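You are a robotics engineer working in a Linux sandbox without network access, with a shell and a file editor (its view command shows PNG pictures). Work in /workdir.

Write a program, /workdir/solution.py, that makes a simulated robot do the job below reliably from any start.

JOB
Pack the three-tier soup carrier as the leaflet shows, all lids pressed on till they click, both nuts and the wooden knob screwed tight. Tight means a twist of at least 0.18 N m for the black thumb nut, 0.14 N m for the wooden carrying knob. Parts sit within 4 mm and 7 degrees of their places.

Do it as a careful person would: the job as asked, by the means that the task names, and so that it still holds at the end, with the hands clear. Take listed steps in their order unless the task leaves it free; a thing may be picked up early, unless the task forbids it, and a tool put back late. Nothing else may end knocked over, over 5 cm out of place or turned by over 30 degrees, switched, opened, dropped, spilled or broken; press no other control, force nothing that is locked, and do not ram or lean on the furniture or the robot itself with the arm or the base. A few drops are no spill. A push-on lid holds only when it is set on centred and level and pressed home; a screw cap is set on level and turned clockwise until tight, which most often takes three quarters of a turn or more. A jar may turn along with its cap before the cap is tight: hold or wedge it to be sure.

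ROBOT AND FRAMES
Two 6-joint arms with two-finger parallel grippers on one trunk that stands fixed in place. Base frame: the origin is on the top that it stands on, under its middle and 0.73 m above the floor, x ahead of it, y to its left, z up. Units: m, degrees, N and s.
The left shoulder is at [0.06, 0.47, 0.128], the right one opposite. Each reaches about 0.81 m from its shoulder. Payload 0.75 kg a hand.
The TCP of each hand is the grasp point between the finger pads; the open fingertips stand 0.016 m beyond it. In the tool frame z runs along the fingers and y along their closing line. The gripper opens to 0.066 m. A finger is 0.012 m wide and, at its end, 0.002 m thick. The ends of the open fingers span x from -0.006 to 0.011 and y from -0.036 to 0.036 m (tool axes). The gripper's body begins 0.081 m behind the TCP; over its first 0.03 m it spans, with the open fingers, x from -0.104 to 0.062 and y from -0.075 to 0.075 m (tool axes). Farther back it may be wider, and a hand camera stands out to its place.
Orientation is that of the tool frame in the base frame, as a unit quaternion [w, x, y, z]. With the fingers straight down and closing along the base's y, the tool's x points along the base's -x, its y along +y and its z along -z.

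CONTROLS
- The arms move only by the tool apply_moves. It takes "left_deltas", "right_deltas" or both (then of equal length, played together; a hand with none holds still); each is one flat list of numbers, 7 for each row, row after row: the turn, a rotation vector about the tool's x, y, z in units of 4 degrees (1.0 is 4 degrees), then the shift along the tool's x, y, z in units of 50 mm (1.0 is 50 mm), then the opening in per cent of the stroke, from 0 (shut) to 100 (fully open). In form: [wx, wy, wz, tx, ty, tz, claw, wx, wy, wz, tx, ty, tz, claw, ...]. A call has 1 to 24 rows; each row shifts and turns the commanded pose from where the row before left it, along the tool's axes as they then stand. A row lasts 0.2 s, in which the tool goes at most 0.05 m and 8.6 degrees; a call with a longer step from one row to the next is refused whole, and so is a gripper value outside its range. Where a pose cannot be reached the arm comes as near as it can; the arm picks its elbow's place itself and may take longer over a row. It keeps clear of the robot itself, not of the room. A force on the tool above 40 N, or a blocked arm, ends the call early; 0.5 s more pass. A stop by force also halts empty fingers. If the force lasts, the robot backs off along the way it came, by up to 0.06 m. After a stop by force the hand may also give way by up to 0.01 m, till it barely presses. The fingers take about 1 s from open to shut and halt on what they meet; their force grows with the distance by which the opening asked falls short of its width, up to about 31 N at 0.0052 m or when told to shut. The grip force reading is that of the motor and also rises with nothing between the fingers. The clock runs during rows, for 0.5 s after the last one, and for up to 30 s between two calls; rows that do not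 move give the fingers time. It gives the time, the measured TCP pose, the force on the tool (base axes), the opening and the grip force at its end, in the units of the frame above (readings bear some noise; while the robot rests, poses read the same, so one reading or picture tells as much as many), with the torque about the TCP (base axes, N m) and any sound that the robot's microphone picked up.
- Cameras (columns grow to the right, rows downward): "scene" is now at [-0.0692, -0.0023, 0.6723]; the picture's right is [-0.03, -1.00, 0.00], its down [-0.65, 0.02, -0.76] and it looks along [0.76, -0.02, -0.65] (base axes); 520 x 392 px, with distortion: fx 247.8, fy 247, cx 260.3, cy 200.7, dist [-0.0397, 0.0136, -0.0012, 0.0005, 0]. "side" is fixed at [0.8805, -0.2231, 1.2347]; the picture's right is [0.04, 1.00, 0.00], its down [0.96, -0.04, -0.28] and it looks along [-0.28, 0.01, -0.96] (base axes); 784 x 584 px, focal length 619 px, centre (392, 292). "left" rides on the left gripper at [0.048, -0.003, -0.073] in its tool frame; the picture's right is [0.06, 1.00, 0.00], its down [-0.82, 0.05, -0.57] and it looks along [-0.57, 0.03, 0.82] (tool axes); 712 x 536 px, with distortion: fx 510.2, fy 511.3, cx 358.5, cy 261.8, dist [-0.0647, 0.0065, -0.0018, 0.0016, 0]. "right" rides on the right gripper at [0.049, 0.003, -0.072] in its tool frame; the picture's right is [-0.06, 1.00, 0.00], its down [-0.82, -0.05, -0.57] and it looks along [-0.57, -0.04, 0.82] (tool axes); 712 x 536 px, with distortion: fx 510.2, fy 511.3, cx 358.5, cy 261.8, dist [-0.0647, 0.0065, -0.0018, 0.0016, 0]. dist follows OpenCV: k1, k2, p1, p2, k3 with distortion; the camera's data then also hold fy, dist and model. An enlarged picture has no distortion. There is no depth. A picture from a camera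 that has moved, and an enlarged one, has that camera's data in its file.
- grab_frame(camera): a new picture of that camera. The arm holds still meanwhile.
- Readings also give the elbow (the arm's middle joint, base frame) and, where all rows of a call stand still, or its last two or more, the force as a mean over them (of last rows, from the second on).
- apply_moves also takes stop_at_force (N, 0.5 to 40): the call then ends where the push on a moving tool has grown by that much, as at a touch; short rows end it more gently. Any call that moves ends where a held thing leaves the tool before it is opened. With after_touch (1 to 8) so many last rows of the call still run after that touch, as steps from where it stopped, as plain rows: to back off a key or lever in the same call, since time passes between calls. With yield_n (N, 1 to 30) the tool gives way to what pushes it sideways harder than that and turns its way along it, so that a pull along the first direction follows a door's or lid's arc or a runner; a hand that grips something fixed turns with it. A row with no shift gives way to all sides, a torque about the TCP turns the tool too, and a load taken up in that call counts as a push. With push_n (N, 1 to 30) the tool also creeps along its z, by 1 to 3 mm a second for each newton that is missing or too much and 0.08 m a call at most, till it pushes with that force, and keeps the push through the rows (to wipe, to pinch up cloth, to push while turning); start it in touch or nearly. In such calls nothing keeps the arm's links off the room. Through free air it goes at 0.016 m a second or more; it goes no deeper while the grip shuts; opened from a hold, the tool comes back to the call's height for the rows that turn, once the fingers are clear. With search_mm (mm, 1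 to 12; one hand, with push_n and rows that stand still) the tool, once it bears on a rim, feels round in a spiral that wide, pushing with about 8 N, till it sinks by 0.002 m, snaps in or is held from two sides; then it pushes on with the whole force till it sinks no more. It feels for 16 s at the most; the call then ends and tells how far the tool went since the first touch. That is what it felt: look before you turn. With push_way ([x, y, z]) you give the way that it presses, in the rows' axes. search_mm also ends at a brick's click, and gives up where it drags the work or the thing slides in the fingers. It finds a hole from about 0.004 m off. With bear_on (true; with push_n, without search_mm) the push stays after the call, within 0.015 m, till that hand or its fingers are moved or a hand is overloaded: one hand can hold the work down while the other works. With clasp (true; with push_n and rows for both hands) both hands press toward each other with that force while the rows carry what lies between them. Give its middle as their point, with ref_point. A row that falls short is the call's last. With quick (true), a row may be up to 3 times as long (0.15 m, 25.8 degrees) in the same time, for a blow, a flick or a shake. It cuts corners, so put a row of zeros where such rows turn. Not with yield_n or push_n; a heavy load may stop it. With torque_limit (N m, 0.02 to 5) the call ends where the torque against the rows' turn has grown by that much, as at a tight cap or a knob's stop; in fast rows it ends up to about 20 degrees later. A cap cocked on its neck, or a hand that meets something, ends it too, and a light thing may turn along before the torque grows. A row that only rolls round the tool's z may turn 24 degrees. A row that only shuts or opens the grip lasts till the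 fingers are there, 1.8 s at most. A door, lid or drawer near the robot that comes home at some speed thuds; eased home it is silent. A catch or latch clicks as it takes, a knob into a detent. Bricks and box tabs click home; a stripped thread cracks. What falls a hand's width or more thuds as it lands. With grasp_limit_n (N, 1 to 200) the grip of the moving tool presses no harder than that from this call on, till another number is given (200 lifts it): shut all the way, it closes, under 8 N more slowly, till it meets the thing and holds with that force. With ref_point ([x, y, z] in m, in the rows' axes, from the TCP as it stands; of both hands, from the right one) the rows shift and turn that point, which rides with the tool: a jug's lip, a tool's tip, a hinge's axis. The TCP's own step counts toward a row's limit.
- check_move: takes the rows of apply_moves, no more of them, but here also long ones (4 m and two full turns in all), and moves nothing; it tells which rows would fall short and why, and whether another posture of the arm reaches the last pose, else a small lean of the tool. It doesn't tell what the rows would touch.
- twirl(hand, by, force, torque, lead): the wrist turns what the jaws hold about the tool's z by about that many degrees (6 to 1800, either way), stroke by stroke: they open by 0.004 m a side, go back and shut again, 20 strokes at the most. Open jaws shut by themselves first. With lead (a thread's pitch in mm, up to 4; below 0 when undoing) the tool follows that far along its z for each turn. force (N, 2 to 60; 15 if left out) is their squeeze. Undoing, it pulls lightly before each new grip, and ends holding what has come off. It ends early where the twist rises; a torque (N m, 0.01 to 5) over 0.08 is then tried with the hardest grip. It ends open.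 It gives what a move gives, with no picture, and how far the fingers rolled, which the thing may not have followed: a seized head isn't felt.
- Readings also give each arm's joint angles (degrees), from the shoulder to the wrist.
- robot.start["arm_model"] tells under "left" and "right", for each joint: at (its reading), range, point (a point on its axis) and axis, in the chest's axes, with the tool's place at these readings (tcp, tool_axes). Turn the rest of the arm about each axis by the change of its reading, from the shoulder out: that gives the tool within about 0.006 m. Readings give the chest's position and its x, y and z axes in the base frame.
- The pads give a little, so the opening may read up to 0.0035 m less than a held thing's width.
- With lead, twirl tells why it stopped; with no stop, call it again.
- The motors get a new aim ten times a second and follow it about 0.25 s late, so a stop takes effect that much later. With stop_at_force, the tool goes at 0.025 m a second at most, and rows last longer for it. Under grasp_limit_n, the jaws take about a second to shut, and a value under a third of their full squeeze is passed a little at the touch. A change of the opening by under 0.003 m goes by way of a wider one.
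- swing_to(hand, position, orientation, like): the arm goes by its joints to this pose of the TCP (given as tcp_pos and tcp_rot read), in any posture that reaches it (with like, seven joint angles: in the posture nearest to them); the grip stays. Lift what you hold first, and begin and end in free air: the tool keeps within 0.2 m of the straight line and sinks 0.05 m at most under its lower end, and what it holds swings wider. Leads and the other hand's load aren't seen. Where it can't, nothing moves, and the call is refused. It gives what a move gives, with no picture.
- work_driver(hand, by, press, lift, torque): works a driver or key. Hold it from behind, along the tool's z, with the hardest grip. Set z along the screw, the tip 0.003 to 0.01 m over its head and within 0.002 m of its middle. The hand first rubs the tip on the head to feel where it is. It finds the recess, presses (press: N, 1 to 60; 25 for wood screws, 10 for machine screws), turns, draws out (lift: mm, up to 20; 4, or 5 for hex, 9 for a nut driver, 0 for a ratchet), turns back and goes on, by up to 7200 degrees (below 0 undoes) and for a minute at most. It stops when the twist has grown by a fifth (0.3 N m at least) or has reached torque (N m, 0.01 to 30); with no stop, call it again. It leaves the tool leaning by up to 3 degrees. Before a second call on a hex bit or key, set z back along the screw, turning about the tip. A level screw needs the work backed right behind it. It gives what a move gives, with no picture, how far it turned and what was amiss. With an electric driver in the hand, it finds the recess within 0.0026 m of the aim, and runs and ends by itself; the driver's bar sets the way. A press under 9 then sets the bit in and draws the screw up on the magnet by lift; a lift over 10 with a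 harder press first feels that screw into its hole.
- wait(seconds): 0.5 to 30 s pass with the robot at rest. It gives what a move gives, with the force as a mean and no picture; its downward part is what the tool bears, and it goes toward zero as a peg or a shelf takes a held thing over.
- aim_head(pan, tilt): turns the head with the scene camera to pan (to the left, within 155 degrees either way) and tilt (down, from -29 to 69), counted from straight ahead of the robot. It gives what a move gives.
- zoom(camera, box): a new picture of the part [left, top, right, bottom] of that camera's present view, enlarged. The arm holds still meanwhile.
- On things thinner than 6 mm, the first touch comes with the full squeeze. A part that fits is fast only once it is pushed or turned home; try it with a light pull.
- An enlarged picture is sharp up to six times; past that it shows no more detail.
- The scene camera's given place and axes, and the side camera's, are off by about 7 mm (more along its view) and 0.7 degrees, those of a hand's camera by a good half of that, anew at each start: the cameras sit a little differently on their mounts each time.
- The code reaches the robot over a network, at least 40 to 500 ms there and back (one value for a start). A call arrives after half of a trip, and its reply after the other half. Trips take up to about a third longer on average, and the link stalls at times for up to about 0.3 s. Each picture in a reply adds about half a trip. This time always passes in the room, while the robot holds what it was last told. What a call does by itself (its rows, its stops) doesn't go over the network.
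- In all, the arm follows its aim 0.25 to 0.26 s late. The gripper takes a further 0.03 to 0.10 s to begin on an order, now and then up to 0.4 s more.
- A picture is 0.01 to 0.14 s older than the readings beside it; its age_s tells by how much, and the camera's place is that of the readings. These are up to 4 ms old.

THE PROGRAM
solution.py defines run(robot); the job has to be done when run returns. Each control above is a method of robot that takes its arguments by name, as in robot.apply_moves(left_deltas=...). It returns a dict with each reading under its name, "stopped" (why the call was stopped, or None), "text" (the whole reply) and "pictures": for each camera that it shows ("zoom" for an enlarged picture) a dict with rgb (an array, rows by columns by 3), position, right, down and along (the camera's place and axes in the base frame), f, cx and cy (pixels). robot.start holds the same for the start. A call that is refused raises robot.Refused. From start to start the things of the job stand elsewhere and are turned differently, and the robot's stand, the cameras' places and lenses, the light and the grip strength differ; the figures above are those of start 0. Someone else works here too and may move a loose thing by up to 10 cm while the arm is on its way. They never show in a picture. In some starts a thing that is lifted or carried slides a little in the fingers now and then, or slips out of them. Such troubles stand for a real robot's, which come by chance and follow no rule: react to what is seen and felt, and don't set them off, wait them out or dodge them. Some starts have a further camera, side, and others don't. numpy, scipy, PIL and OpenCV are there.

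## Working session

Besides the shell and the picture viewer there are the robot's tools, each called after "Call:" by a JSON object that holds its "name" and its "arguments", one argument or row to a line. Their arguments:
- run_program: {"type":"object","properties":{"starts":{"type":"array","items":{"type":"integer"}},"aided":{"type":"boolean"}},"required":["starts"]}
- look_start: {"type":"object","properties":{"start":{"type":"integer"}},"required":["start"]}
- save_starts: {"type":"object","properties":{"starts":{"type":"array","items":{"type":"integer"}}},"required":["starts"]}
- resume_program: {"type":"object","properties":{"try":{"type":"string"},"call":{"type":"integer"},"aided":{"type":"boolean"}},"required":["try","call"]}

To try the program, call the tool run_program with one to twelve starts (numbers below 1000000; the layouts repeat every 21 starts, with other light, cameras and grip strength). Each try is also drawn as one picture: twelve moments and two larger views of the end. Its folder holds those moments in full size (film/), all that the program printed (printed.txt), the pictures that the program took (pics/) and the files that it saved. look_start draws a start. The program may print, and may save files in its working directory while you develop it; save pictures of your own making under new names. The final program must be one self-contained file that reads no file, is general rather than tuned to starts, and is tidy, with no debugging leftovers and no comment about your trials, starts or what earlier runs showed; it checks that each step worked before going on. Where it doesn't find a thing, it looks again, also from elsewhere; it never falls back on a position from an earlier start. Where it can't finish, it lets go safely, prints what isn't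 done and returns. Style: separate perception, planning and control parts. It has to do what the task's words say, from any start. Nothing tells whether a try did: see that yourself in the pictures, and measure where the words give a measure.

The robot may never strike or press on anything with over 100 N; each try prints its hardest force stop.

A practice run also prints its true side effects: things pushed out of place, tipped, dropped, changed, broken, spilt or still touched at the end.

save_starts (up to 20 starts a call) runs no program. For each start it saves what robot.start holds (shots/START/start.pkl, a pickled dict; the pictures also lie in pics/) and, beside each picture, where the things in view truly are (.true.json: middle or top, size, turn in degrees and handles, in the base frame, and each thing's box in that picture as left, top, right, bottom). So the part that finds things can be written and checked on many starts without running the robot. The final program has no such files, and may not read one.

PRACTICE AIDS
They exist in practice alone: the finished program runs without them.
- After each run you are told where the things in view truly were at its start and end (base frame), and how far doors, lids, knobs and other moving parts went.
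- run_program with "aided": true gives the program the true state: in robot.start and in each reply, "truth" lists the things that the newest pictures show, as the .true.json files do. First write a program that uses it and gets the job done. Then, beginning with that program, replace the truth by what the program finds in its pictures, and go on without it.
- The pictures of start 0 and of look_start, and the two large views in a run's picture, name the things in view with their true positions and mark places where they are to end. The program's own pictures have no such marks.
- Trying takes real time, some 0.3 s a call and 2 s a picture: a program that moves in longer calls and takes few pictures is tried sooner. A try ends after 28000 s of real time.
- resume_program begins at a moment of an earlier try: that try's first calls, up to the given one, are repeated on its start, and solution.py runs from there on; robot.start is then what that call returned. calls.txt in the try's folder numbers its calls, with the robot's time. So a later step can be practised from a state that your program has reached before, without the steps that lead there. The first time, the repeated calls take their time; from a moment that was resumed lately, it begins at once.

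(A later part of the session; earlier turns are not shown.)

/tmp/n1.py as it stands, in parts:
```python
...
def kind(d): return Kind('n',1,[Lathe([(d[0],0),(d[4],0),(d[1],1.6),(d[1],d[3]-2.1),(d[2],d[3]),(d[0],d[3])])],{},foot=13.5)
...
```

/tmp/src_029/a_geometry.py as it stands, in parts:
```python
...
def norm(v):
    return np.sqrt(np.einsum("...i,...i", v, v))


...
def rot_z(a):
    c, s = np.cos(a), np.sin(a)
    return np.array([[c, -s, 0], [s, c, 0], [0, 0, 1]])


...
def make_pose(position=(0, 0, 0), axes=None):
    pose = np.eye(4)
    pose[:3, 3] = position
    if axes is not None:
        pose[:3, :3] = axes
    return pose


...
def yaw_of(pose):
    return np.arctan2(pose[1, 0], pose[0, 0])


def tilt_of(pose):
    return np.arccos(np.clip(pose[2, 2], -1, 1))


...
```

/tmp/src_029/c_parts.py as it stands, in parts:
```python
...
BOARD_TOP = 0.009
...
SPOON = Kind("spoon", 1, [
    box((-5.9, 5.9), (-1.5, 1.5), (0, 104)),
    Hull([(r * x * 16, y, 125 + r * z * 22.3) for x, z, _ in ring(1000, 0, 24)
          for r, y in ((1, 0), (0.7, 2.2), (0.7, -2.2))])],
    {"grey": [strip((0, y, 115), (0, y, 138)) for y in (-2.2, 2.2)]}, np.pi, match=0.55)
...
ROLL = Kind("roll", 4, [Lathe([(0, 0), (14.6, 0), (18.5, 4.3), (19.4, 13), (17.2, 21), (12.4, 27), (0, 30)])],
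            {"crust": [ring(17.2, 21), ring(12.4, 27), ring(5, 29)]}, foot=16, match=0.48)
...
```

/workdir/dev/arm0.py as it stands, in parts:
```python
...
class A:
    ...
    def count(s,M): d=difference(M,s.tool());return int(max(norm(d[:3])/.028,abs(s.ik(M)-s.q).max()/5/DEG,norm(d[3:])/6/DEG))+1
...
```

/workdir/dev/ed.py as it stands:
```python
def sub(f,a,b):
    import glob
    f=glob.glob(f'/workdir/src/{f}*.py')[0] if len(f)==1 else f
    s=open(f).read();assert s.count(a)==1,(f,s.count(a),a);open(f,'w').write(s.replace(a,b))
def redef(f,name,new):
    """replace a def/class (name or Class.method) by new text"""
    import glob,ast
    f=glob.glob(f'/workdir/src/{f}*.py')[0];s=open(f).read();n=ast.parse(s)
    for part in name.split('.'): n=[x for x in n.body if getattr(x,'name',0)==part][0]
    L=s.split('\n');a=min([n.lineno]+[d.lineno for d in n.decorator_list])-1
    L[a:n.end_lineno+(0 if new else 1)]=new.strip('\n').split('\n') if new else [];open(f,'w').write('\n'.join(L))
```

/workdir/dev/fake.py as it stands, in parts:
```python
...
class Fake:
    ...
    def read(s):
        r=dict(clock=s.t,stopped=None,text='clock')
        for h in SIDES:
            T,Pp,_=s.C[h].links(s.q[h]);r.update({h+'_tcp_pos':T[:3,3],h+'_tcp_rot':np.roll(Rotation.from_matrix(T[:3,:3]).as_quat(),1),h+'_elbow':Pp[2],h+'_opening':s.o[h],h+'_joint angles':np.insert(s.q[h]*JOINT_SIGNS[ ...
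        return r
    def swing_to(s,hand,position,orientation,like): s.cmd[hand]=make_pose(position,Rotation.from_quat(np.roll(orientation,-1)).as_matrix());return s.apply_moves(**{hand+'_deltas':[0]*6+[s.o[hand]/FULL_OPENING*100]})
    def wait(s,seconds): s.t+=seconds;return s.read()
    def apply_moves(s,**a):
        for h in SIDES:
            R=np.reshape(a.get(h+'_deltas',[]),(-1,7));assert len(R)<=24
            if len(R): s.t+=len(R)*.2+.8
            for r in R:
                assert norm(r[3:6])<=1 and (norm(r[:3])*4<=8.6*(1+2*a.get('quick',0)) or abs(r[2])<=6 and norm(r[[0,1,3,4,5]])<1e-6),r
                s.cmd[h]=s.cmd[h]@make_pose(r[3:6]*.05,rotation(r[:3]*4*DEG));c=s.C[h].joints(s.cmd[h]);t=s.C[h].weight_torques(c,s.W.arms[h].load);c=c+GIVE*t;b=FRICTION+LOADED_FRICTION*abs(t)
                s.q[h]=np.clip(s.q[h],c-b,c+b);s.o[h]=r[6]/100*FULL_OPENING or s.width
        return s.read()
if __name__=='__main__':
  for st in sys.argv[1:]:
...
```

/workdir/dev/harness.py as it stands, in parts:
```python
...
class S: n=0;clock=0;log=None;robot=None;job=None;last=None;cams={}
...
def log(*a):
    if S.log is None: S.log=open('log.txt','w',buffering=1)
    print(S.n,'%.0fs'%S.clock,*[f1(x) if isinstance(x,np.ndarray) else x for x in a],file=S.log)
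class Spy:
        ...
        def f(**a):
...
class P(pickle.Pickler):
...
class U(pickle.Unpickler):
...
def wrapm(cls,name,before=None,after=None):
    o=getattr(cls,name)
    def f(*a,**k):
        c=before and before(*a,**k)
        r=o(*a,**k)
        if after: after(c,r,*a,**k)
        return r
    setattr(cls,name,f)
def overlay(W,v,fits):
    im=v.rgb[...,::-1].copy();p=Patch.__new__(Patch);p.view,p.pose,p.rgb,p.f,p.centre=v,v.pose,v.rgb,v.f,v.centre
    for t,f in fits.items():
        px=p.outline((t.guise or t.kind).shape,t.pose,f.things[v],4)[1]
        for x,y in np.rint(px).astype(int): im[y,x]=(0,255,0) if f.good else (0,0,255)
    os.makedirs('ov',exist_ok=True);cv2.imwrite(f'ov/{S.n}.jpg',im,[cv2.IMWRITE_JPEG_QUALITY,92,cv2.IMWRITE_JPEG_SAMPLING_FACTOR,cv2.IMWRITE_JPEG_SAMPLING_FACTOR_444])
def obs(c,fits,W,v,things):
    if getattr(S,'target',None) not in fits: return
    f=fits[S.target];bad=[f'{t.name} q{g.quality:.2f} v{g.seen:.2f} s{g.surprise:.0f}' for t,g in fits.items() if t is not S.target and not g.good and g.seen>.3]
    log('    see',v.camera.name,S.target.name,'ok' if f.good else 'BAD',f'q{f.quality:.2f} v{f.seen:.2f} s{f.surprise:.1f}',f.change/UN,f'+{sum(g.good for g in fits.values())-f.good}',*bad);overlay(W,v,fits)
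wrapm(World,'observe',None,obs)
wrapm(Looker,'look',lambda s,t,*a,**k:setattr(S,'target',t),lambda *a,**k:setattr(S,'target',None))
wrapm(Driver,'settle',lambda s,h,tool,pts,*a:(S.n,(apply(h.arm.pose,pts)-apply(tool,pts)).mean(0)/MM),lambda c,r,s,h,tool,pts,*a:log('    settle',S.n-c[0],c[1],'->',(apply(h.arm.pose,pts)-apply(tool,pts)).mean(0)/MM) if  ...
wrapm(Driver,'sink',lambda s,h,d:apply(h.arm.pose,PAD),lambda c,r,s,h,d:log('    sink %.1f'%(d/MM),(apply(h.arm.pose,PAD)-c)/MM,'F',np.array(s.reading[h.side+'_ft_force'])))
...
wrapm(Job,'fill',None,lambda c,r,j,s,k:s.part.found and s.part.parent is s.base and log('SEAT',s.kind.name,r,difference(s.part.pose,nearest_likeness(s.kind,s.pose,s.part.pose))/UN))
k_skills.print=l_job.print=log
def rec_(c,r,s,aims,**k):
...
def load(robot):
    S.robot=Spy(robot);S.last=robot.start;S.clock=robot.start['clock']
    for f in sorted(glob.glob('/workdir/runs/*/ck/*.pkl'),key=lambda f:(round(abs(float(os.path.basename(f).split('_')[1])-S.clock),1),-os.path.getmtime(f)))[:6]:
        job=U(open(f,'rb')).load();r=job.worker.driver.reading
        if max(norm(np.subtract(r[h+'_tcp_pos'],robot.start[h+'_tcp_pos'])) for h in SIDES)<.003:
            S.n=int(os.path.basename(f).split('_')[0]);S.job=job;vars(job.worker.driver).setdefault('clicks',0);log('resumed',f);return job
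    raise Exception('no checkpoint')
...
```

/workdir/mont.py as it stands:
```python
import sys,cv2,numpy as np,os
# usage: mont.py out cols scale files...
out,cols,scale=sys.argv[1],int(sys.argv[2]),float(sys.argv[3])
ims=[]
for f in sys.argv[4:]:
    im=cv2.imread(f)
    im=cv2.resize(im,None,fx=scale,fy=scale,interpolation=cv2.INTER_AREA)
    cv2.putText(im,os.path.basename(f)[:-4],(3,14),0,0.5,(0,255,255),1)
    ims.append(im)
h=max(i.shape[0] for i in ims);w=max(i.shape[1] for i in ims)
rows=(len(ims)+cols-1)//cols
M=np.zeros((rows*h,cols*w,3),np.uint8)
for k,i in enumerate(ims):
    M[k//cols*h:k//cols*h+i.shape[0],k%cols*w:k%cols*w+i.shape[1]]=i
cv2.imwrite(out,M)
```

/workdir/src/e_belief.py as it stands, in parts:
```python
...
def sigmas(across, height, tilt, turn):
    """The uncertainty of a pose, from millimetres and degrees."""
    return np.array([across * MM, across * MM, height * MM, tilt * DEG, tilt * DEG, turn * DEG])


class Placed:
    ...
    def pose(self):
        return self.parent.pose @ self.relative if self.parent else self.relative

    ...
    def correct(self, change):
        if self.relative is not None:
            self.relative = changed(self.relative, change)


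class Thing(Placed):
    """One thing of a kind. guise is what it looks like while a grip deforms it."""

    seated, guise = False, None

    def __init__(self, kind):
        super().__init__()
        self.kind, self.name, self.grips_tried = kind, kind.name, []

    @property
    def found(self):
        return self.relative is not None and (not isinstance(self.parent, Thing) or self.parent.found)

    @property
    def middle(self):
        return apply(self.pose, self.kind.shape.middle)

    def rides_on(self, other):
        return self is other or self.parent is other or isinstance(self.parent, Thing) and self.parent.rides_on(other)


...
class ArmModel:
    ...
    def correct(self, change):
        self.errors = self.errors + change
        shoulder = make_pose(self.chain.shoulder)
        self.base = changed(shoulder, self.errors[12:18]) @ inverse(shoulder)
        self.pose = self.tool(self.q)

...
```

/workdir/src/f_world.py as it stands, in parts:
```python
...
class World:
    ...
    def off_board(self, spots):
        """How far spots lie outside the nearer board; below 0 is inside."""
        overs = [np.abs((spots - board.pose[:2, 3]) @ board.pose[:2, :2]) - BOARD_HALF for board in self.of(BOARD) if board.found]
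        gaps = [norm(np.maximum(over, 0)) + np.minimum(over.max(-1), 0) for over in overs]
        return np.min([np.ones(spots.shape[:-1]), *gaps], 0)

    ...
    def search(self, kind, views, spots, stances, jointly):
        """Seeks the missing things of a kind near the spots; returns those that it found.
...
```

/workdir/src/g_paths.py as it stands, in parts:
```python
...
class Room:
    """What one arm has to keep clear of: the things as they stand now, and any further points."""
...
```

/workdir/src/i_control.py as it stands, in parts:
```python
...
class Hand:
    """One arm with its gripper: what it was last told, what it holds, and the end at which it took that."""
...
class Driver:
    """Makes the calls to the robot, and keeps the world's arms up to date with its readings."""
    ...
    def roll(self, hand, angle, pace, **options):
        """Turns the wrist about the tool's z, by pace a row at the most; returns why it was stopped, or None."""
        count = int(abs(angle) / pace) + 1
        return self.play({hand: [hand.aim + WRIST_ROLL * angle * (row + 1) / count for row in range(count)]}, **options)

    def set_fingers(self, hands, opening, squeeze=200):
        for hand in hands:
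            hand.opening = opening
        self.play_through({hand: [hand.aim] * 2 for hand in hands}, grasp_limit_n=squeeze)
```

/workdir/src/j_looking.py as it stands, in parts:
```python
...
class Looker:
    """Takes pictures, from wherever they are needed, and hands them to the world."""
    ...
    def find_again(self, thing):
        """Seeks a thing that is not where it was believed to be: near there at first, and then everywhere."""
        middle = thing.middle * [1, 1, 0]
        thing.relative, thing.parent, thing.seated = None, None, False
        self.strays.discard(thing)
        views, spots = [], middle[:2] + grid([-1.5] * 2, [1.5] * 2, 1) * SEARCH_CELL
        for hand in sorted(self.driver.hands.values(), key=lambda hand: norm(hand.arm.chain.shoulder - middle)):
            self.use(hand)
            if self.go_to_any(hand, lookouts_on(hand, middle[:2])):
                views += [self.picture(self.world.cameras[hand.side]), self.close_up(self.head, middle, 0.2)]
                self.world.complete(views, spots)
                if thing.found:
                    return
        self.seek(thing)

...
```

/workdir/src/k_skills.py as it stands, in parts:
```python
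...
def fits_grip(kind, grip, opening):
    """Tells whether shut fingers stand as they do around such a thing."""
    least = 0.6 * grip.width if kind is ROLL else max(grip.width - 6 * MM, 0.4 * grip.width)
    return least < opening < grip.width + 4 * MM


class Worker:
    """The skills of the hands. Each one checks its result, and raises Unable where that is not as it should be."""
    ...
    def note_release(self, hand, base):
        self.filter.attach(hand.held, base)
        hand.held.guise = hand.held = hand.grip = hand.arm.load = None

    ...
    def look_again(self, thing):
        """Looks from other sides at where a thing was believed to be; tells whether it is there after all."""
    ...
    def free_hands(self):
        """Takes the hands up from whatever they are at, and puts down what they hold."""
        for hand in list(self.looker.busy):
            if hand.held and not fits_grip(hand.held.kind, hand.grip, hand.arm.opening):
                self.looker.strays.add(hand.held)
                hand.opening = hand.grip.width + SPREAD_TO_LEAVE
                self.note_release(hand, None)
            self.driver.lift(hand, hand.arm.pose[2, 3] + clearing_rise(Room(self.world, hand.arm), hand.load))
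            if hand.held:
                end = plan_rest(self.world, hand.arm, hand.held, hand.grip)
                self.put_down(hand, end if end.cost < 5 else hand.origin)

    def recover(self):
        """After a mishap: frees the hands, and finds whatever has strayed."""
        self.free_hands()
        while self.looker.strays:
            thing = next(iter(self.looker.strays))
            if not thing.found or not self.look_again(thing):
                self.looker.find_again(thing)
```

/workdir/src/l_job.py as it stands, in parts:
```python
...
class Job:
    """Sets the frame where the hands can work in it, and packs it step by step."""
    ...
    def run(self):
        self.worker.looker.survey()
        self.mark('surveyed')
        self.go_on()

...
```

```bash
cd /workdir && cat > /tmp/e.py <<'EOF'
from ed import *
sub('e','''    seated, guise = False, None
''','''    seated, guise, last_spot = False, None, None
''')
sub('e','''    def rides_on(self, other):''','''    def lose(self):
        self.last_spot = self.middle * [1, 1, 0]
        self.relative, self.parent, self.seated = None, None, False

    def rides_on(self, other):''')
sub('j','''        middle = thing.middle * [1, 1, 0]
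        thing.relative, thing.parent, thing.seated = None, None, False
''','''        middle = thing.last_spot
''')
sub('j','Seeks a thing that is not where it was believed to be: near there at first','Seeks a lost thing: near where it last was at first')
sub('k','''            if hand.held and not fits_grip(hand.held.kind, hand.grip, hand.arm.opening):
                self.looker.strays.add(hand.held)
                hand.opening = hand.grip.width + SPREAD_TO_LEAVE
                self.note_release(hand, None)
''','''            if thing := hand.held:
                self.driver.set_fingers([hand], 0, SQUEEZES.get(thing.kind, 200))
                if not fits_grip(thing.kind, hand.grip, hand.arm.opening):
                    hand.opening = hand.grip.width + SPREAD_TO_LEAVE
                    self.note_release(hand, None)
                    self.looker.strays.add(thing)
                    thing.lose()
''')
sub('k','''            if not thing.found or not self.look_again(thing):
                self.looker.find_again(thing)''','''            if thing.found and not self.look_again(thing):
                thing.lose()
            if not thing.found:
                self.looker.find_again(thing)''')
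sub('/workdir/dev/harness.py','def obs(c,fits,W,v,things):','def obs(c,fits,W,v,things,sought=None):')
sub('/workdir/dev/harness.py',"'ok' if f.good else 'BAD'","'ok' if f.good else 'faint' if f.passable else 'BAD'")
sub('/workdir/dev/harness.py',"(t.guise or t.kind).shape,t.pose,f.things[v],4)","(t.guise or t.kind).shape,t.pose if f.good else getattr(f,'pose',t.pose),f.things[v],4)")
sub('/workdir/dev/harness.py',"k_skills.print=l_job.print=log","""wrapm(Worker,'let_go',lambda s,h,place,base=None:log('    letgo',(h.held.pose-place)[:3,3]/MM,'tilt %.0f'%(tilt_of(h.held.pose)/DEG)))
wrapm(Looker,'find_again',lambda s,t:log('FIND',t.name,t.last_spot/MM),lambda c,r,s,t:log('FOUND',t.name,t.pose[:3,3]/MM,'tilt %.0f'%(tilt_of(t.pose)/DEG)))
k_skills.print=l_job.print=log""")
s=open('/workdir/dev/fake.py').read()
s=s[:s.index("if __name__")]
s=s.replace("def swing_to(s,hand,position,orientation,like): s.cmd[hand]=make_pose(position,Rotation.from_quat(np.roll(orientation,-1)).as_matrix());return s.apply_moves(**{","def swing_to(s,hand,position,orientation,like): s.cmd[hand]=make_pose(position,Rotation.from_quat(np.roll(orientation,-1)).as_matrix());return s.apply_moves(noise=.05,**{")
s=s.replace("c=c+GIVE*t;","c=c+GIVE*t+rng.normal(size=6)*a.get('noise',.12)*DEG;")
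s=s.replace("        return s.read()\n","""            if len(R)>8 and s.W.arms[h].load and s.W.arms[h].load[0]<.5 and rng.random()<.004:
                s.width=0;log('FAKE slip');return dict(s.read(),stopped='the held thing left the tool')
        return s.read()
""",1) if s.count("        return s.read()\n")==1 else 1/0
s+='''
def noise(*a): return rng.normal(size=6)*sigmas(*a)
def look(s,t,hand,all_eyes=False):
    if getattr(t,'blind',0)>0 or getattr(t,'moved',0): t.blind=getattr(t,'blind',0)-1;return False
    if rng.random()<.006: t.blind=1;log('FAKE blind');return False
    if not t.parent and not t.grips_tried and t.kind is not SPOON and rng.random()<.01: t.moved=1;log('FAKE moved');return False
    for a in W.arms.values(): a.correct(np.r_[np.zeros(12),noise(.15,.1,0,0)-.05*(a.errors-a.e0)[12:18],np.zeros(6)])
    if getattr(t,'was',0) is not t.parent:
        t.correct(noise(1.2,1.2,2,2) if isinstance(t.parent,ArmModel) else noise(1.5 if t.kind is ROLL else .5 if t.parent or t.kind is SPOON else 1.3,.25,.3,0 if t.parent else 1));t.was=t.parent
    s.strays.discard(t);return True
def find_again(s,t):
    s.strays.discard(t);room=Room(W,W.arms['left'],None,False);tr=cKDTree(room.points[:,:2])
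    for i in range(3000):
        p=t.last_spot[:2]+rng.normal(size=2)*(.03+i*3e-5);g=W.off_board(p)
        if tr.query(p)[0]>t.kind.radius+.008 and (g<-.5*t.kind.radius or g>t.kind.radius) and min(norm(p-a.chain.shoulder[:2]) for a in W.arms.values())<.68: break
    t.relative=make_pose([*p,BOARD_TOP*(g<0)],rot_z(t.yaw0));t.moved=0;log('FOUND',t.name,p/MM)
def dinit(s,robot): s.robot,s.reading,s.world,s.clicks=robot,F.start,W,0;s.hands={a:Hand(h,a) for h,a in W.arms.items()}
def linit(s,d): s.driver,s.world,s.busy,s.strays=d,W,set(),set()
os_=Worker.stroke
def stroke(s,h,t,g,*a):
    F.width=g.width-MM;r=os_(s,h,t,g,*a);t.turned=getattr(t,'turned',0)+r[0];t.relative[2,3]-=r[0]/THREAD_TURN*.0055*(t.turned<THREAD_TURN);return r[0],t.turned>THREAD_TURN
def world(st): return U(open(sorted(f for f in glob.glob('/workdir/runs/*_start*/world.pkl') if int(f.split('start')[1].split('/')[0])%21==int(st)%21)[-1],'rb')).load()
if __name__=='__main__':
  Driver.__init__=dinit;Looker.__init__=linit;Looker.survey=lambda s:0;Looker.look=look;Looker.find_again=find_again;Job.mark=lambda *a:0;Driver.push=lambda s,*a:setattr(s,'clicks',s.clicks+1);Worker.stroke=stroke
  wrapm(Worker,'take',lambda s,m:setattr(F,'width',m.grip.width-MM));wrapm(Worker,'carry',lambda *a:setattr(F,'width',.009))
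  for st in sys.argv[1:]:
    rng=np.random.default_rng(int(st));W=world(st);os.makedirs(f'/tmp/fake{st}',exist_ok=True);os.chdir(f'/tmp/fake{st}');S.log=None;S.n=0
    F=Fake(W);S.robot=Spy(F)
    for t in W.things: t.grips_tried=[];t.yaw0=yaw_of(t.pose) if t.found else 0
    for a in W.arms.values(): a.e0=a.errors.copy()
    t=time.time();J=Job(S.robot)
    try: J.run()
    except Unable as e: print(st,'GAVE UP',e,len(J.seats));P(open('job.pkl','wb')).dump(J)
    except Exception: print(traceback.format_exc()[-600:])
    L=open('log.txt').read();print(st,'calls',S.n,'cpu',round(time.time()-t),'moves',L.count('MOVE'),'strokes',L.count('stroke '),re.findall(r'FAKE (.)',L),dict(collections.Counter(l.split('UNABLE ')[1].split(' [')[0][-36:] for l in L.split('\\n') if 'UNABLE' in l and not re.search('left the tool|as it should|where it was',l))),flush=True)
'''
open('/workdir/dev/fake.py','w').write(s)
EOF
./py /tmp/e.py; rm -rf /tmp/fake*; (timeout 560 ./py dev/fake.py 0 1 3 4 5 7 8 9 10 > /tmp/f1.txt 2>&1 &  timeout 560 ./py dev/fake.py 11 12 13 14 15 16 17 18 19 20 2 > /tmp/f2.txt 2>&1; wait); cat /tmp/f1.txt /tmp/f2.txt | cut -c1-260
```

```text
lf.worker.insert(hand, end, seat, drop)
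    ~~~~~~~~~~~~~~~~~~^^^^^^^^^^^^^^^^^^^^^^^
  File "/workdir/src/k_skills.py", line 152, in insert
    self.centre(hand, thing, seat)
    ~~~~~~~~~~~^^^^^^^^^^^^^^^^^^^
  File "/workdir/src/k_skills.py", line 166, in centre
    self.driver.settle(hand, tool, guide_points(roll), 0.6 * MM, attempts=5)
    ~~~~~~~~~~~~~~~~~~^^^^^^^^^^^^^^^^^^^^^^^^^^^^^^^^^^^^^^^^^^^^^^^^^^^^^^
  File "/workdir/dev/harness.py", line 43, in f
    c=before and before(*a,**k)
                 ~~~~~~^^^^^^^^
TypeError: <lambda>() got an unexpected keyword argument 'attempts'

0 calls 124 cpu 15 moves 6 strokes 0 [] {}
lf.worker.insert(hand, end, seat, drop)
    ~~~~~~~~~~~~~~~~~~^^^^^^^^^^^^^^^^^^^^^^^
  File "/workdir/src/k_skills.py", line 152, in insert
    self.centre(hand, thing, seat)
    ~~~~~~~~~~~^^^^^^^^^^^^^^^^^^^
  File "/workdir/src/k_skills.py", line 166, in centre
    self.driver.settle(hand, tool, guide_points(roll), 0.6 * MM, attempts=5)
    ~~~~~~~~~~~~~~~~~~^^^^^^^^^^^^^^^^^^^^^^^^^^^^^^^^^^^^^^^^^^^^^^^^^^^^^^
  File "/workdir/dev/harness.py", line 43, in f
    c=before and before(*a,**k)
                 ~~~~~~^^^^^^^^
TypeError: <lambda>() got an unexpected keyword argument 'attempts'

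1 calls 60 cpu 7 moves 2 strokes 0 [] {}
lf.worker.insert(hand, end, seat, drop)
    ~~~~~~~~~~~~~~~~~~^^^^^^^^^^^^^^^^^^^^^^^
  File "/workdir/src/k_skills.py", line 152, in insert
    self.centre(hand, thing, seat)
    ~~~~~~~~~~~^^^^^^^^^^^^^^^^^^^
  File "/workdir/src/k_skills.py", line 166, in centre
    self.driver.settle(hand, tool, guide_points(roll), 0.6 * MM, attempts=5)
    ~~~~~~~~~~~~~~~~~~^^^^^^^^^^^^^^^^^^^^^^^^^^^^^^^^^^^^^^^^^^^^^^^^^^^^^^
  File "/workdir/dev/harness.py", line 43, in f
    c=before and before(*a,**k)
                 ~~~~~~^^^^^^^^
TypeError: <lambda>() got an unexpected keyword argument 'attempts'

3 calls 81 cpu 12 moves 4 strokes 0 ['b'] {}
lf.worker.insert(hand, end, seat, drop)
    ~~~~~~~~~~~~~~~~~~^^^^^^^^^^^^^^^^^^^^^^^
  File "/workdir/src/k_skills.py", line 152, in insert
    self.centre(hand, thing, seat)
    ~~~~~~~~~~~^^^^^^^^^^^^^^^^^^^
  File "/workdir/src/k_skills.py", line 166, in centre
    self.driver.settle(hand, tool, guide_points(roll), 0.6 * MM, attempts=5)
    ~~~~~~~~~~~~~~~~~~^^^^^^^^^^^^^^^^^^^^^^^^^^^^^^^^^^^^^^^^^^^^^^^^^^^^^^
  File "/workdir/dev/harness.py", line 43, in f
    c=before and before(*a,**k)
                 ~~~~~~^^^^^^^^
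TypeError: <lambda>() got an unexpected keyword argument 'attempts'

4 calls 94 cpu 14 moves 5 strokes 0 [] {}
lf.worker.insert(hand, end, seat, drop)
    ~~~~~~~~~~~~~~~~~~^^^^^^^^^^^^^^^^^^^^^^^
  File "/workdir/src/k_skills.py", line 152, in insert
    self.centre(hand, thing, seat)
    ~~~~~~~~~~~^^^^^^^^^^^^^^^^^^^
  File "/workdir/src/k_skills.py", line 166, in centre
    self.driver.settle(hand, tool, guide_points(roll), 0.6 * MM, attempts=5)
    ~~~~~~~~~~~~~~~~~~^^^^^^^^^^^^^^^^^^^^^^^^^^^^^^^^^^^^^^^^^^^^^^^^^^^^^^
  File "/workdir/dev/harness.py", line 43, in f
    c=before and before(*a,**k)
                 ~~~~~~^^^^^^^^
TypeError: <lambda>() got an unexpected keyword argument 'attempts'

5 calls 118 cpu 16 moves 6 strokes 0 [] {}
lf.worker.insert(hand, end, seat, drop)
    ~~~~~~~~~~~~~~~~~~^^^^^^^^^^^^^^^^^^^^^^^
  File "/workdir/src/k_skills.py", line 152, in insert
    self.centre(hand, thing, seat)
    ~~~~~~~~~~~^^^^^^^^^^^^^^^^^^^
  File "/workdir/src/k_skills.py", line 166, in centre
    self.driver.settle(hand, tool, guide_points(roll), 0.6 * MM, attempts=5)
    ~~~~~~~~~~~~~~~~~~^^^^^^^^^^^^^^^^^^^^^^^^^^^^^^^^^^^^^^^^^^^^^^^^^^^^^^
  File "/workdir/dev/harness.py", line 43, in f
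    c=before and before(*a,**k)
                 ~~~~~~^^^^^^^^
TypeError: <lambda>() got an unexpected keyword argument 'attempts'

7 calls 60 cpu 57 moves 2 strokes 0 [] {}
lf.worker.insert(hand, end, seat, drop)
    ~~~~~~~~~~~~~~~~~~^^^^^^^^^^^^^^^^^^^^^^^
  File "/workdir/src/k_skills.py", line 152, in insert
    self.centre(hand, thing, seat)
    ~~~~~~~~~~~^^^^^^^^^^^^^^^^^^^
  File "/workdir/src/k_skills.py", line 166, in centre
    self.driver.settle(hand, tool, guide_points(roll), 0.6 * MM, attempts=5)
    ~~~~~~~~~~~~~~~~~~^^^^^^^^^^^^^^^^^^^^^^^^^^^^^^^^^^^^^^^^^^^^^^^^^^^^^^
  File "/workdir/dev/harness.py", line 43, in f
    c=before and before(*a,**k)
                 ~~~~~~^^^^^^^^
TypeError: <lambda>() got an unexpected keyword argument 'attempts'

8 calls 109 cpu 61 moves 4 strokes 0 ['m', 'b'] {}
lf.worker.insert(hand, end, seat, drop)
    ~~~~~~~~~~~~~~~~~~^^^^^^^^^^^^^^^^^^^^^^^
  File "/workdir/src/k_skills.py", line 152, in insert
    self.centre(hand, thing, seat)
    ~~~~~~~~~~~^^^^^^^^^^^^^^^^^^^
  File "/workdir/src/k_skills.py", line 166, in centre
    self.driver.settle(hand, tool, guide_points(roll), 0.6 * MM, attempts=5)
    ~~~~~~~~~~~~~~~~~~^^^^^^^^^^^^^^^^^^^^^^^^^^^^^^^^^^^^^^^^^^^^^^^^^^^^^^
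  File "/workdir/dev/harness.py", line 43, in f
    c=before and before(*a,**k)
                 ~~~~~~^^^^^^^^
TypeError: <lambda>() got an unexpected keyword argument 'attempts'

9 calls 94 cpu 27 moves 4 strokes 0 [] {}
10 GAVE UP the hands cannot take the frame 0
10 calls 29 cpu 64 moves 2 strokes 0 [] {'the hands cannot take the frame': 12}
lf.worker.insert(hand, end, seat, drop)
    ~~~~~~~~~~~~~~~~~~^^^^^^^^^^^^^^^^^^^^^^^
  File "/workdir/src/k_skills.py", line 152, in insert
    self.centre(hand, thing, seat)
    ~~~~~~~~~~~^^^^^^^^^^^^^^^^^^^
  File "/workdir/src/k_skills.py", line 166, in centre
    self.driver.settle(hand, tool, guide_points(roll), 0.6 * MM, attempts=5)
    ~~~~~~~~~~~~~~~~~~^^^^^^^^^^^^^^^^^^^^^^^^^^^^^^^^^^^^^^^^^^^^^^^^^^^^^^
  File "/workdir/dev/harness.py", line 43, in f
    c=before and before(*a,**k)
                 ~~~~~~^^^^^^^^
TypeError: <lambda>() got an unexpected keyword argument 'attempts'

11 calls 105 cpu 89 moves 5 strokes 0 [] {}
lf.worker.insert(hand, end, seat, drop)
    ~~~~~~~~~~~~~~~~~~^^^^^^^^^^^^^^^^^^^^^^^
  File "/workdir/src/k_skills.py", line 152, in insert
    self.centre(hand, thing, seat)
    ~~~~~~~~~~~^^^^^^^^^^^^^^^^^^^
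  File "/workdir/src/k_skills.py", line 166, in centre
    self.driver.settle(hand, tool, guide_points(roll), 0.6 * MM, attempts=5)
    ~~~~~~~~~~~~~~~~~~^^^^^^^^^^^^^^^^^^^^^^^^^^^^^^^^^^^^^^^^^^^^^^^^^^^^^^
  File "/workdir/dev/harness.py", line 43, in f
    c=before and before(*a,**k)
                 ~~~~~~^^^^^^^^
TypeError: <lambda>() got an unexpected keyword argument 'attempts'

12 calls 108 cpu 13 moves 5 strokes 0 [] {}
lf.worker.insert(hand, end, seat, drop)
    ~~~~~~~~~~~~~~~~~~^^^^^^^^^^^^^^^^^^^^^^^
  File "/workdir/src/k_skills.py", line 152, in insert
    self.centre(hand, thing, seat)
    ~~~~~~~~~~~^^^^^^^^^^^^^^^^^^^
  File "/workdir/src/k_skills.py", line 166, in centre
    self.driver.settle(hand, tool, guide_points(roll), 0.6 * MM, attempts=5)
    ~~~~~~~~~~~~~~~~~~^^^^^^^^^^^^^^^^^^^^^^^^^^^^^^^^^^^^^^^^^^^^^^^^^^^^^^
  File "/workdir/dev/harness.py", line 43, in f
    c=before and before(*a,**k)
                 ~~~~~~^^^^^^^^
TypeError: <lambda>() got an unexpected keyword argument 'attempts'

13 calls 59 cpu 7 moves 2 strokes 0 [] {}
lf.worker.insert(hand, end, seat, drop)
    ~~~~~~~~~~~~~~~~~~^^^^^^^^^^^^^^^^^^^^^^^
  File "/workdir/src/k_skills.py", line 152, in insert
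    self.centre(hand, thing, seat)
    ~~~~~~~~~~~^^^^^^^^^^^^^^^^^^^
  File "/workdir/src/k_skills.py", line 166, in centre
    self.driver.settle(hand, tool, guide_points(roll), 0.6 * MM, attempts=5)
    ~~~~~~~~~~~~~~~~~~^^^^^^^^^^^^^^^^^^^^^^^^^^^^^^^^^^^^^^^^^^^^^^^^^^^^^^
  File "/workdir/dev/harness.py", line 43, in f
    c=before and before(*a,**k)
                 ~~~~~~^^^^^^^^
TypeError: <lambda>() got an unexpected keyword argument 'attempts'

14 calls 104 cpu 20 moves 5 strokes 0 [] {'the roll lies askew in the hand': 1}
lf.worker.insert(hand, end, seat, drop)
    ~~~~~~~~~~~~~~~~~~^^^^^^^^^^^^^^^^^^^^^^^
  File "/workdir/src/k_skills.py", line 152, in insert
    self.centre(hand, thing, seat)
    ~~~~~~~~~~~^^^^^^^^^^^^^^^^^^^
  File "/workdir/src/k_skills.py", line 166, in centre
    self.driver.settle(hand, tool, guide_points(roll), 0.6 * MM, attempts=5)
    ~~~~~~~~~~~~~~~~~~^^^^^^^^^^^^^^^^^^^^^^^^^^^^^^^^^^^^^^^^^^^^^^^^^^^^^^
  File "/workdir/dev/harness.py", line 43, in f
    c=before and before(*a,**k)
                 ~~~~~~^^^^^^^^
TypeError: <lambda>() got an unexpected keyword argument 'attempts'

15 calls 101 cpu 14 moves 5 strokes 0 [] {}
lf.worker.insert(hand, end, seat, drop)
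    ~~~~~~~~~~~~~~~~~~^^^^^^^^^^^^^^^^^^^^^^^
  File "/workdir/src/k_skills.py", line 152, in insert
    self.centre(hand, thing, seat)
    ~~~~~~~~~~~^^^^^^^^^^^^^^^^^^^
  File "/workdir/src/k_skills.py", line 166, in centre
    self.driver.settle(hand, tool, guide_points(roll), 0.6 * MM, attempts=5)
    ~~~~~~~~~~~~~~~~~~^^^^^^^^^^^^^^^^^^^^^^^^^^^^^^^^^^^^^^^^^^^^^^^^^^^^^^
  File "/workdir/dev/harness.py", line 43, in f
    c=before and before(*a,**k)
                 ~~~~~~^^^^^^^^
TypeError: <lambda>() got an unexpected keyword argument 'attempts'

16 calls 101 cpu 10 moves 3 strokes 0 ['m'] {}
lf.worker.insert(hand, end, seat, drop)
    ~~~~~~~~~~~~~~~~~~^^^^^^^^^^^^^^^^^^^^^^^
  File "/workdir/src/k_skills.py", line 152, in insert
    self.centre(hand, thing, seat)
    ~~~~~~~~~~~^^^^^^^^^^^^^^^^^^^
  File "/workdir/src/k_skills.py", line 166, in centre
    self.driver.settle(hand, tool, guide_points(roll), 0.6 * MM, attempts=5)
    ~~~~~~~~~~~~~~~~~~^^^^^^^^^^^^^^^^^^^^^^^^^^^^^^^^^^^^^^^^^^^^^^^^^^^^^^
  File "/workdir/dev/harness.py", line 43, in f
    c=before and before(*a,**k)
                 ~~~~~~^^^^^^^^
TypeError: <lambda>() got an unexpected keyword argument 'attempts'

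17 calls 111 cpu 12 moves 5 strokes 0 ['b'] {}
lf.worker.insert(hand, end, seat, drop)
    ~~~~~~~~~~~~~~~~~~^^^^^^^^^^^^^^^^^^^^^^^
  File "/workdir/src/k_skills.py", line 152, in insert
    self.centre(hand, thing, seat)
    ~~~~~~~~~~~^^^^^^^^^^^^^^^^^^^
  File "/workdir/src/k_skills.py", line 166, in centre
    self.driver.settle(hand, tool, guide_points(roll), 0.6 * MM, attempts=5)
    ~~~~~~~~~~~~~~~~~~^^^^^^^^^^^^^^^^^^^^^^^^^^^^^^^^^^^^^^^^^^^^^^^^^^^^^^
  File "/workdir/dev/harness.py", line 43, in f
    c=before and before(*a,**k)
                 ~~~~~~^^^^^^^^
TypeError: <lambda>() got an unexpected keyword argument 'attempts'

18 calls 126 cpu 15 moves 6 strokes 0 ['b'] {'the roll lies askew in the hand': 1}
lf.worker.insert(hand, end, seat, drop)
    ~~~~~~~~~~~~~~~~~~^^^^^^^^^^^^^^^^^^^^^^^
  File "/workdir/src/k_skills.py", line 152, in insert
    self.centre(hand, thing, seat)
    ~~~~~~~~~~~^^^^^^^^^^^^^^^^^^^
  File "/workdir/src/k_skills.py", line 166, in centre
    self.driver.settle(hand, tool, guide_points(roll), 0.6 * MM, attempts=5)
    ~~~~~~~~~~~~~~~~~~^^^^^^^^^^^^^^^^^^^^^^^^^^^^^^^^^^^^^^^^^^^^^^^^^^^^^^
  File "/workdir/dev/harness.py", line 43, in f
    c=before and before(*a,**k)
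                 ~~~~~~^^^^^^^^
TypeError: <lambda>() got an unexpected keyword argument 'attempts'

19 calls 93 cpu 11 moves 4 strokes 0 ['b'] {}
lf.worker.insert(hand, end, seat, drop)
    ~~~~~~~~~~~~~~~~~~^^^^^^^^^^^^^^^^^^^^^^^
  File "/workdir/src/k_skills.py", line 152, in insert
    self.centre(hand, thing, seat)
    ~~~~~~~~~~~^^^^^^^^^^^^^^^^^^^
  File "/workdir/src/k_skills.py", line 166, in centre
    self.driver.settle(hand, tool, guide_points(roll), 0.6 * MM, attempts=5)
    ~~~~~~~~~~~~~~~~~~^^^^^^^^^^^^^^^^^^^^^^^^^^^^^^^^^^^^^^^^^^^^^^^^^^^^^^
  File "/workdir/dev/harness.py", line 43, in f
    c=before and before(*a,**k)
                 ~~~~~~^^^^^^^^
TypeError: <lambda>() got an unexpected keyword argument 'attempts'

20 calls 69 cpu 11 moves 3 strokes 0 [] {}
2 GAVE UP the hands cannot take the frame 0
2 calls 0 cpu 7 moves 0 strokes 0 [] {'the hands cannot take the frame': 12}
```

```bash
cd /workdir && sed -i 's/lambda s,h,tool,pts,\*a:/lambda s,h,tool,pts,*a,**k:/; s/lambda c,r,s,h,tool,pts,\*a:/lambda c,r,s,h,tool,pts,*a,**k:/' dev/harness.py && sed -i 's/except Exception: print(traceback.format_exc()\[-600:\])/except Exception: print(traceback.format_exc()[-500:]);break/' dev/fake.py && cat > fk <<'EOF'
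#!/bin/bash
# fk starts...: noisy dry runs on two cores
cd /workdir; echo "$@" | tr ' ' '\n' | xargs -P2 -n1 ./py dev/fake.py > /tmp/fk.txt 2>&1; cut -c1-230 /tmp/fk.txt | head -${N:-36}
EOF
chmod +x fk; ./fk 0 1 3 4 5 12 13 14 15 16 17 18 19 20
```

```text
1 calls 753 cpu 40 moves 27 strokes 33 ['b', 'b', 's', 'b'] {'the spoon lies askew in the hand': 1}
0 calls 733 cpu 41 moves 27 strokes 32 ['b', 's'] {}
3 calls 743 cpu 36 moves 24 strokes 38 ['b'] {'the phial lies askew in the hand': 1, 'the spoon lies askew in the hand': 1}
4 calls 696 cpu 43 moves 24 strokes 30 [] {}
5 calls 771 cpu 42 moves 27 strokes 37 ['b', 'm'] {}
12 calls 764 cpu 48 moves 27 strokes 34 [] {}
13 calls 713 cpu 34 moves 24 strokes 31 [] {}
14 calls 790 cpu 51 moves 29 strokes 32 ['b', 's', 'b'] {'the roll lies askew in the hand': 1}
15 calls 752 cpu 44 moves 28 strokes 31 ['b', 's', 'b'] {}
16 calls 676 cpu 29 moves 20 strokes 34 ['m'] {}
17 GAVE UP no hand can take the yoke 14
17 calls 538 cpu 52 moves 28 strokes 0 ['b', 'b'] {'om or reach for the hand at the yoke': 1, 'no hand can take the yoke': 11}
18 calls 717 cpu 36 moves 24 strokes 36 ['b'] {'the roll lies askew in the hand': 1}
19 calls 750 cpu 33 moves 24 strokes 39 ['b', 'b', 'b', 'b'] {'the spoon lies askew in the hand': 1}
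20 GAVE UP no hand can place the phial 10
20 calls 264 cpu 42 moves 12 strokes 0 ['s'] {'no hand can place the phial': 12}
```

Call:
{"name": "resume_program", "arguments": {
  "try": "029_start13",
  "call": 837
}}

```text
start 13: the program ran to its end; ended at 2404 s after 1120 calls; force stops 0; side effects: none; picture: runs/030_start13/film.png
truly, at the start (base frame, m): carrier frame middle [0.411, -0.037, 0.093], turned -92.0 degrees; blue tin middle [0.36, -0.485, 0.034], turned -35.0 degrees; green tin middle [0.598, -0.481, 0.034], turned 170.0 degrees; red soup tin middle [0.327, 0.349, 0.034], turned -149.0 degrees; mini roll middle [0.273, -0.325, 0.015], turned 100.0 degrees; mini roll middle [0.382, -0.287, 0.024], turned -28.0 degrees; mini roll middle [0.597, -0.214, 0.024], turned 132.0 degrees; mini roll middle [0.498, -0.224, 0.024], turned 131.0 degrees; chutney pot middle [0.633, -0.07, 0.015], turned -80.0 degrees; oil phial middle [0.532, 0.196, 0.028], turned 19.0 degrees; chutney pot middle [0.625, -0.138, 0.015], turned -169.0 degrees; oil phial middle [0.246, 0.198, 0.019], turned 153.0 degrees; carrier yoke middle [0.466, 0.103, 0.026], turned 9.0 degrees; carrier spoon middle [0.491, 0.18, 0.083], turned 90.0 degrees; chutney lid middle [0.65, -0.363, 0.016], turned 0.0 degrees; chutney lid middle [0.557, -0.02, 0.008], turned 88.0 degrees
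truly, at the end (base frame, m): carrier frame middle [0.397, -0.1, 0.093], turned -62.0 degrees; blue tin middle [0.396, -0.099, 0.033], turned 118.0 degrees; green tin middle [0.397, -0.1, 0.079], turned -62.0 degrees; red soup tin middle [0.398, -0.1, 0.125], turned -62.0 degrees; mini roll middle [0.361, -0.09, 0.027], turned 85.0 degrees; mini roll middle [0.405, -0.066, 0.027], turned -43.0 degrees; mini roll middle [0.426, -0.107, 0.027], turned 85.0 degrees; mini roll middle [0.386, -0.133, 0.027], turned -98.0 degrees; chutney pot middle [0.409, -0.125, 0.072], turned -126.0 degrees; oil phial middle [0.432, -0.08, 0.077], turned -11.0 degrees; chutney pot middle [0.384, -0.076, 0.072], turned -79.0 degrees; oil phial middle [0.364, -0.119, 0.077], turned -179.0 degrees; carrier yoke middle [0.398, -0.101, 0.179], turned -61.0 degrees; carrier spoon middle [0.491, 0.18, 0.083], turned 90.0 degrees; chutney lid middle [0.384, -0.076, 0.083], turned 87.0 degrees; chutney lid middle [0.409, -0.125, 0.083], turned 26.0 degrees
ersist
    raise trouble or Unable("it does not come right")
g_paths.Unable: it does not come right
```

```bash
cd /workdir && W=120 ./lr 030 13 838 1010 | grep -vE "settle|see (left|scene)|fingers|sink 1.0" | head -70; grep -cE "stroke " runs/030_start13/log.txt
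```

```text
838 resumed /workdir/runs/029_start13/ck/838_1189.2_done.pkl
838 MOVE yoke left pitch 38 at [-25.3 0.0 15.9] cost 0.3/2.9 [469.1 104.2 18.2] tilt 5 -> [400.1 -98.7 171.0] SEAT
848 see right yoke BAD q0.22 v0.14 s0.6 [0.1 -0.3 -0.0 -0.0 0.0 -0.0] +2
853 see right yoke BAD q0.53 v0.80 s7.5 [-1.7 -0.6 1.3 1.1 0.2 -0.6] +5
857 see right yoke ok q0.54 v0.81 s3.6 [-0.9 -1.1 1.1 0.5 -0.2 -0.2] +5
870 sink 7.5 [-0.3 -1.4 -6.2] F [-4.3 7.4 -0.3]
871 sink 0.8 [-0.0 0.0 -3.4] F [-5.7 9.4 -2.5]
874 see right yoke ok q0.53 v0.80 s3.4 [-1.2 -2.4 1.1 0.4 -0.3 0.0] +5
874 gate True [1.2 -0.6 -7.3 0.4 -0.1 -0.1]
876 letgo [-0.3 -1.0 2.4] tilt 0
883 see right yoke BAD q0.49 v0.96 s4.5 [-1.1 -2.0 1.2 0.7 -1.2 -0.2] +4
883 SEAT yoke False [1.5 -0.9 0.8 -0.7 0.8 -0.0]
883 SEAT yoke True [1.5 -0.9 0.8 -0.7 0.8 -0.0]
884 MOVE nut left pitch 57 at [-5.6 0.0 19.2] cost 0.7/4.8 [358.6 186.1 9.8] tilt 0 -> [435.4 -163.8 180.6] SEAT
899 see right nut BAD q0.19 v0.65 s1.6 [0.3 -0.9 -0.4 0.3 -0.0 -0.1] +6
902 see right nut BAD q0.17 v0.66 s1.7 [0.2 -1.9 0.1 0.1 0.1 0.0] +6
906 sink 6.9 [0.7 -0.8 -0.2] F [-0.7 0.6 5.3]
907 sink 6.7 [0.5 -0.7 -0.0] F [-10.9 16.7 0.2]
909 sink -2.1 [-0.9 -0.1 1.7] F [1.8 -3.9 -4.3]
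909 gate False [1.0 -1.4 3.6 -0.8 -0.9 0.0]
911 see right nut BAD q0.13 v0.60 s2.0 [1.8 4.3 -1.4 -0.4 0.3 -0.2] +6
914 sink 7.2 [1.3 -0.3 -0.3] F [-1.2 2.7 3.7]
915 sink 6.9 [0.5 -0.8 -0.1] F [-12.0 18.6 -1.1]
917 sink -2.1 [-1.3 -0.1 4.4] F [-1.2 2.6 -5.1]
917 gate False [1.6 -1.8 6.3 -1.3 -0.2 -0.0]
919 see right nut BAD q0.16 v0.60 s0.9 [-0.1 -1.3 0.2 0.3 0.0 -0.0] +6
929 sink 6.9 [0.3 -0.6 0.1] F [-5.8 9.9 2.5]
930 sink 6.9 [0.2 -0.5 -0.0] F [-10.4 17.9 0.4]
932 sink -1.6 [-1.5 -0.4 5.3] F [-2.2 3.7 -5.9]
932 gate False [1.9 -1.7 7.6 -2.7 -0.9 -0.0]
934 see right nut BAD q0.19 v0.60 s0.9 [-0.3 0.8 -0.0 0.2 0.0 0.0] +6
941 sink 7.3 [0.7 -1.2 -0.3] F [0.8 -2.4 6.0]
942 sink 6.9 [0.5 -0.9 0.0] F [-0.1 0.6 4.0]
944 sink -1.9 [-1.1 -0.2 2.8] F [1.1 0.3 -5.5]
944 gate False [1.5 -2.1 4.8 -0.9 -0.8 -0.0]
946 see right nut BAD q0.15 v0.61 s0.4 [0.2 0.1 -0.1 -0.1 0.1 -0.1] +6
949 sink 7.4 [0.8 -1.0 -0.4] F [1.0 -2.6 5.4]
950 sink 6.9 [0.5 -0.7 0.1] F [-10.7 19.1 0.7]
952 sink -1.8 [-1.4 0.1 1.9] F [2.7 -4.2 -2.9]
952 gate False [1.4 -1.8 4.0 -0.6 -1.2 0.0]
954 see right nut BAD q0.12 v0.59 s0.8 [-0.4 -2.1 0.7 0.1 -0.1 0.0] +6
959 sink 6.8 [0.3 -0.4 -0.0] F [-9.7 15.3 2.4]
960 sink 6.7 [0.5 -0.2 0.3] F [-0.1 1.2 4.0]
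962 sink -1.6 [-1.3 0.3 2.5] F [-1.1 0.3 -3.9]
962 gate False [1.3 -0.6 4.9 -2.3 -0.2 -0.0]
964 see right nut BAD q0.16 v0.59 s0.3 [0.0 0.6 -0.2 -0.1 -0.0 -0.0] +6
969 sink 7.5 [0.4 -0.6 -0.5] F [-0.4 0.4 3.4]
970 sink 7.0 [0.2 -0.5 -0.2] F [-10.1 16.2 1.6]
972 sink -1.7 [-1.7 -0.3 2.2] F [5.2 -7.8 -2.3]
972 gate False [0.8 -2.0 4.5 -2.4 -0.7 -0.0]
972 UNABLE the nut does not go in ['f', 'fill', 'bring', 'insert']
979 letgo [-1.6 -0.6 2.4] tilt 0
985 MOVE nut left pitch 60 at [-5.9 0.0 18.7] cost 1.4/5.2 [383.5 200.6 8.6] tilt 1 -> [435.5 -164.0 180.5] SEAT
999 see right nut BAD q0.13 v0.65 s1.6 [0.3 -1.8 -0.1 -0.2 -0.1 -0.0] +6
1002 see right nut BAD q0.11 v0.62 s1.6 [1.9 5.1 -1.9 -0.1 0.4 0.2] +6
1008 sink 6.9 [-0.0 -1.2 0.2] F [-0.6 0.5 3.8]
1009 sink 7.1 [0.1 -0.1 -0.1] F [-6.3 10.5 2.5]
0
```

```bash
cd /workdir && W=120 ./lr 030 13 884 909 | grep -vE "right"; python mont.py v/a.png 2 1 runs/030_start13/ov/{900,908,901,902}.jpg
```

```text
884 MOVE nut left pitch 57 at [-5.6 0.0 19.2] cost 0.7/4.8 [358.6 186.1 9.8] tilt 0 -> [435.4 -163.8 180.6] SEAT
886 see left nut ok q0.65 v1.00 s1.1 [-0.9 -0.8 -0.6 0.0 0.0 0.0] +0
889 see left nut ok q0.77 v0.81 s0.9 [-0.3 0.3 0.1 0.0 -0.1 -0.0] +0
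891 settle 1 [-0.0 0.7 1.8] -> [-0.6 0.5 0.5]
892 fingers [25.9]
894 see left nut ok q0.63 v0.84 s3.6 [3.4 5.2 1.4 2.2 -2.4 -0.1] +0
898 see left nut ok q0.66 v0.88 s2.1 [-2.4 2.4 0.1 0.1 0.4 0.0] +0
901 see left nut ok q0.65 v0.87 s0.6 [-0.4 0.4 0.1 -0.1 0.2 0.0] +1
905 settle 3 [1.3 0.2 -1.2] -> [0.2 -0.3 0.4]
906 sink 6.9 [0.7 -0.8 -0.2] F [-0.7 0.6 5.3]
907 sink 6.7 [0.5 -0.7 -0.0] F [-10.9 16.7 0.2]
908 see left nut ok q0.67 v0.87 s1.2 [-1.1 1.0 0.0 0.2 -0.3 0.1] +1
909 sink -2.1 [-0.9 -0.1 1.7] F [1.8 -3.9 -4.3]
909 gate False [1.0 -1.4 3.6 -0.8 -0.9 0.0][ WARN:0@0.008] global loadsave.cpp:275 findDecoder imread_('runs/030_start13/ov/900.jpg'): can't open/read file: check file path/integrity
Traceback (most recent call last):
  File "/workdir/mont.py", line 7, in <module>
    im=cv2.resize(im,None,fx=scale,fy=scale,interpolation=cv2.INTER_AREA)
cv2.error: OpenCV(4.12.0) /io/opencv/modules/imgproc/src/resize.cpp:4208: error: (-215:Assertion failed) !ssize.empty() in function 'resize'
```

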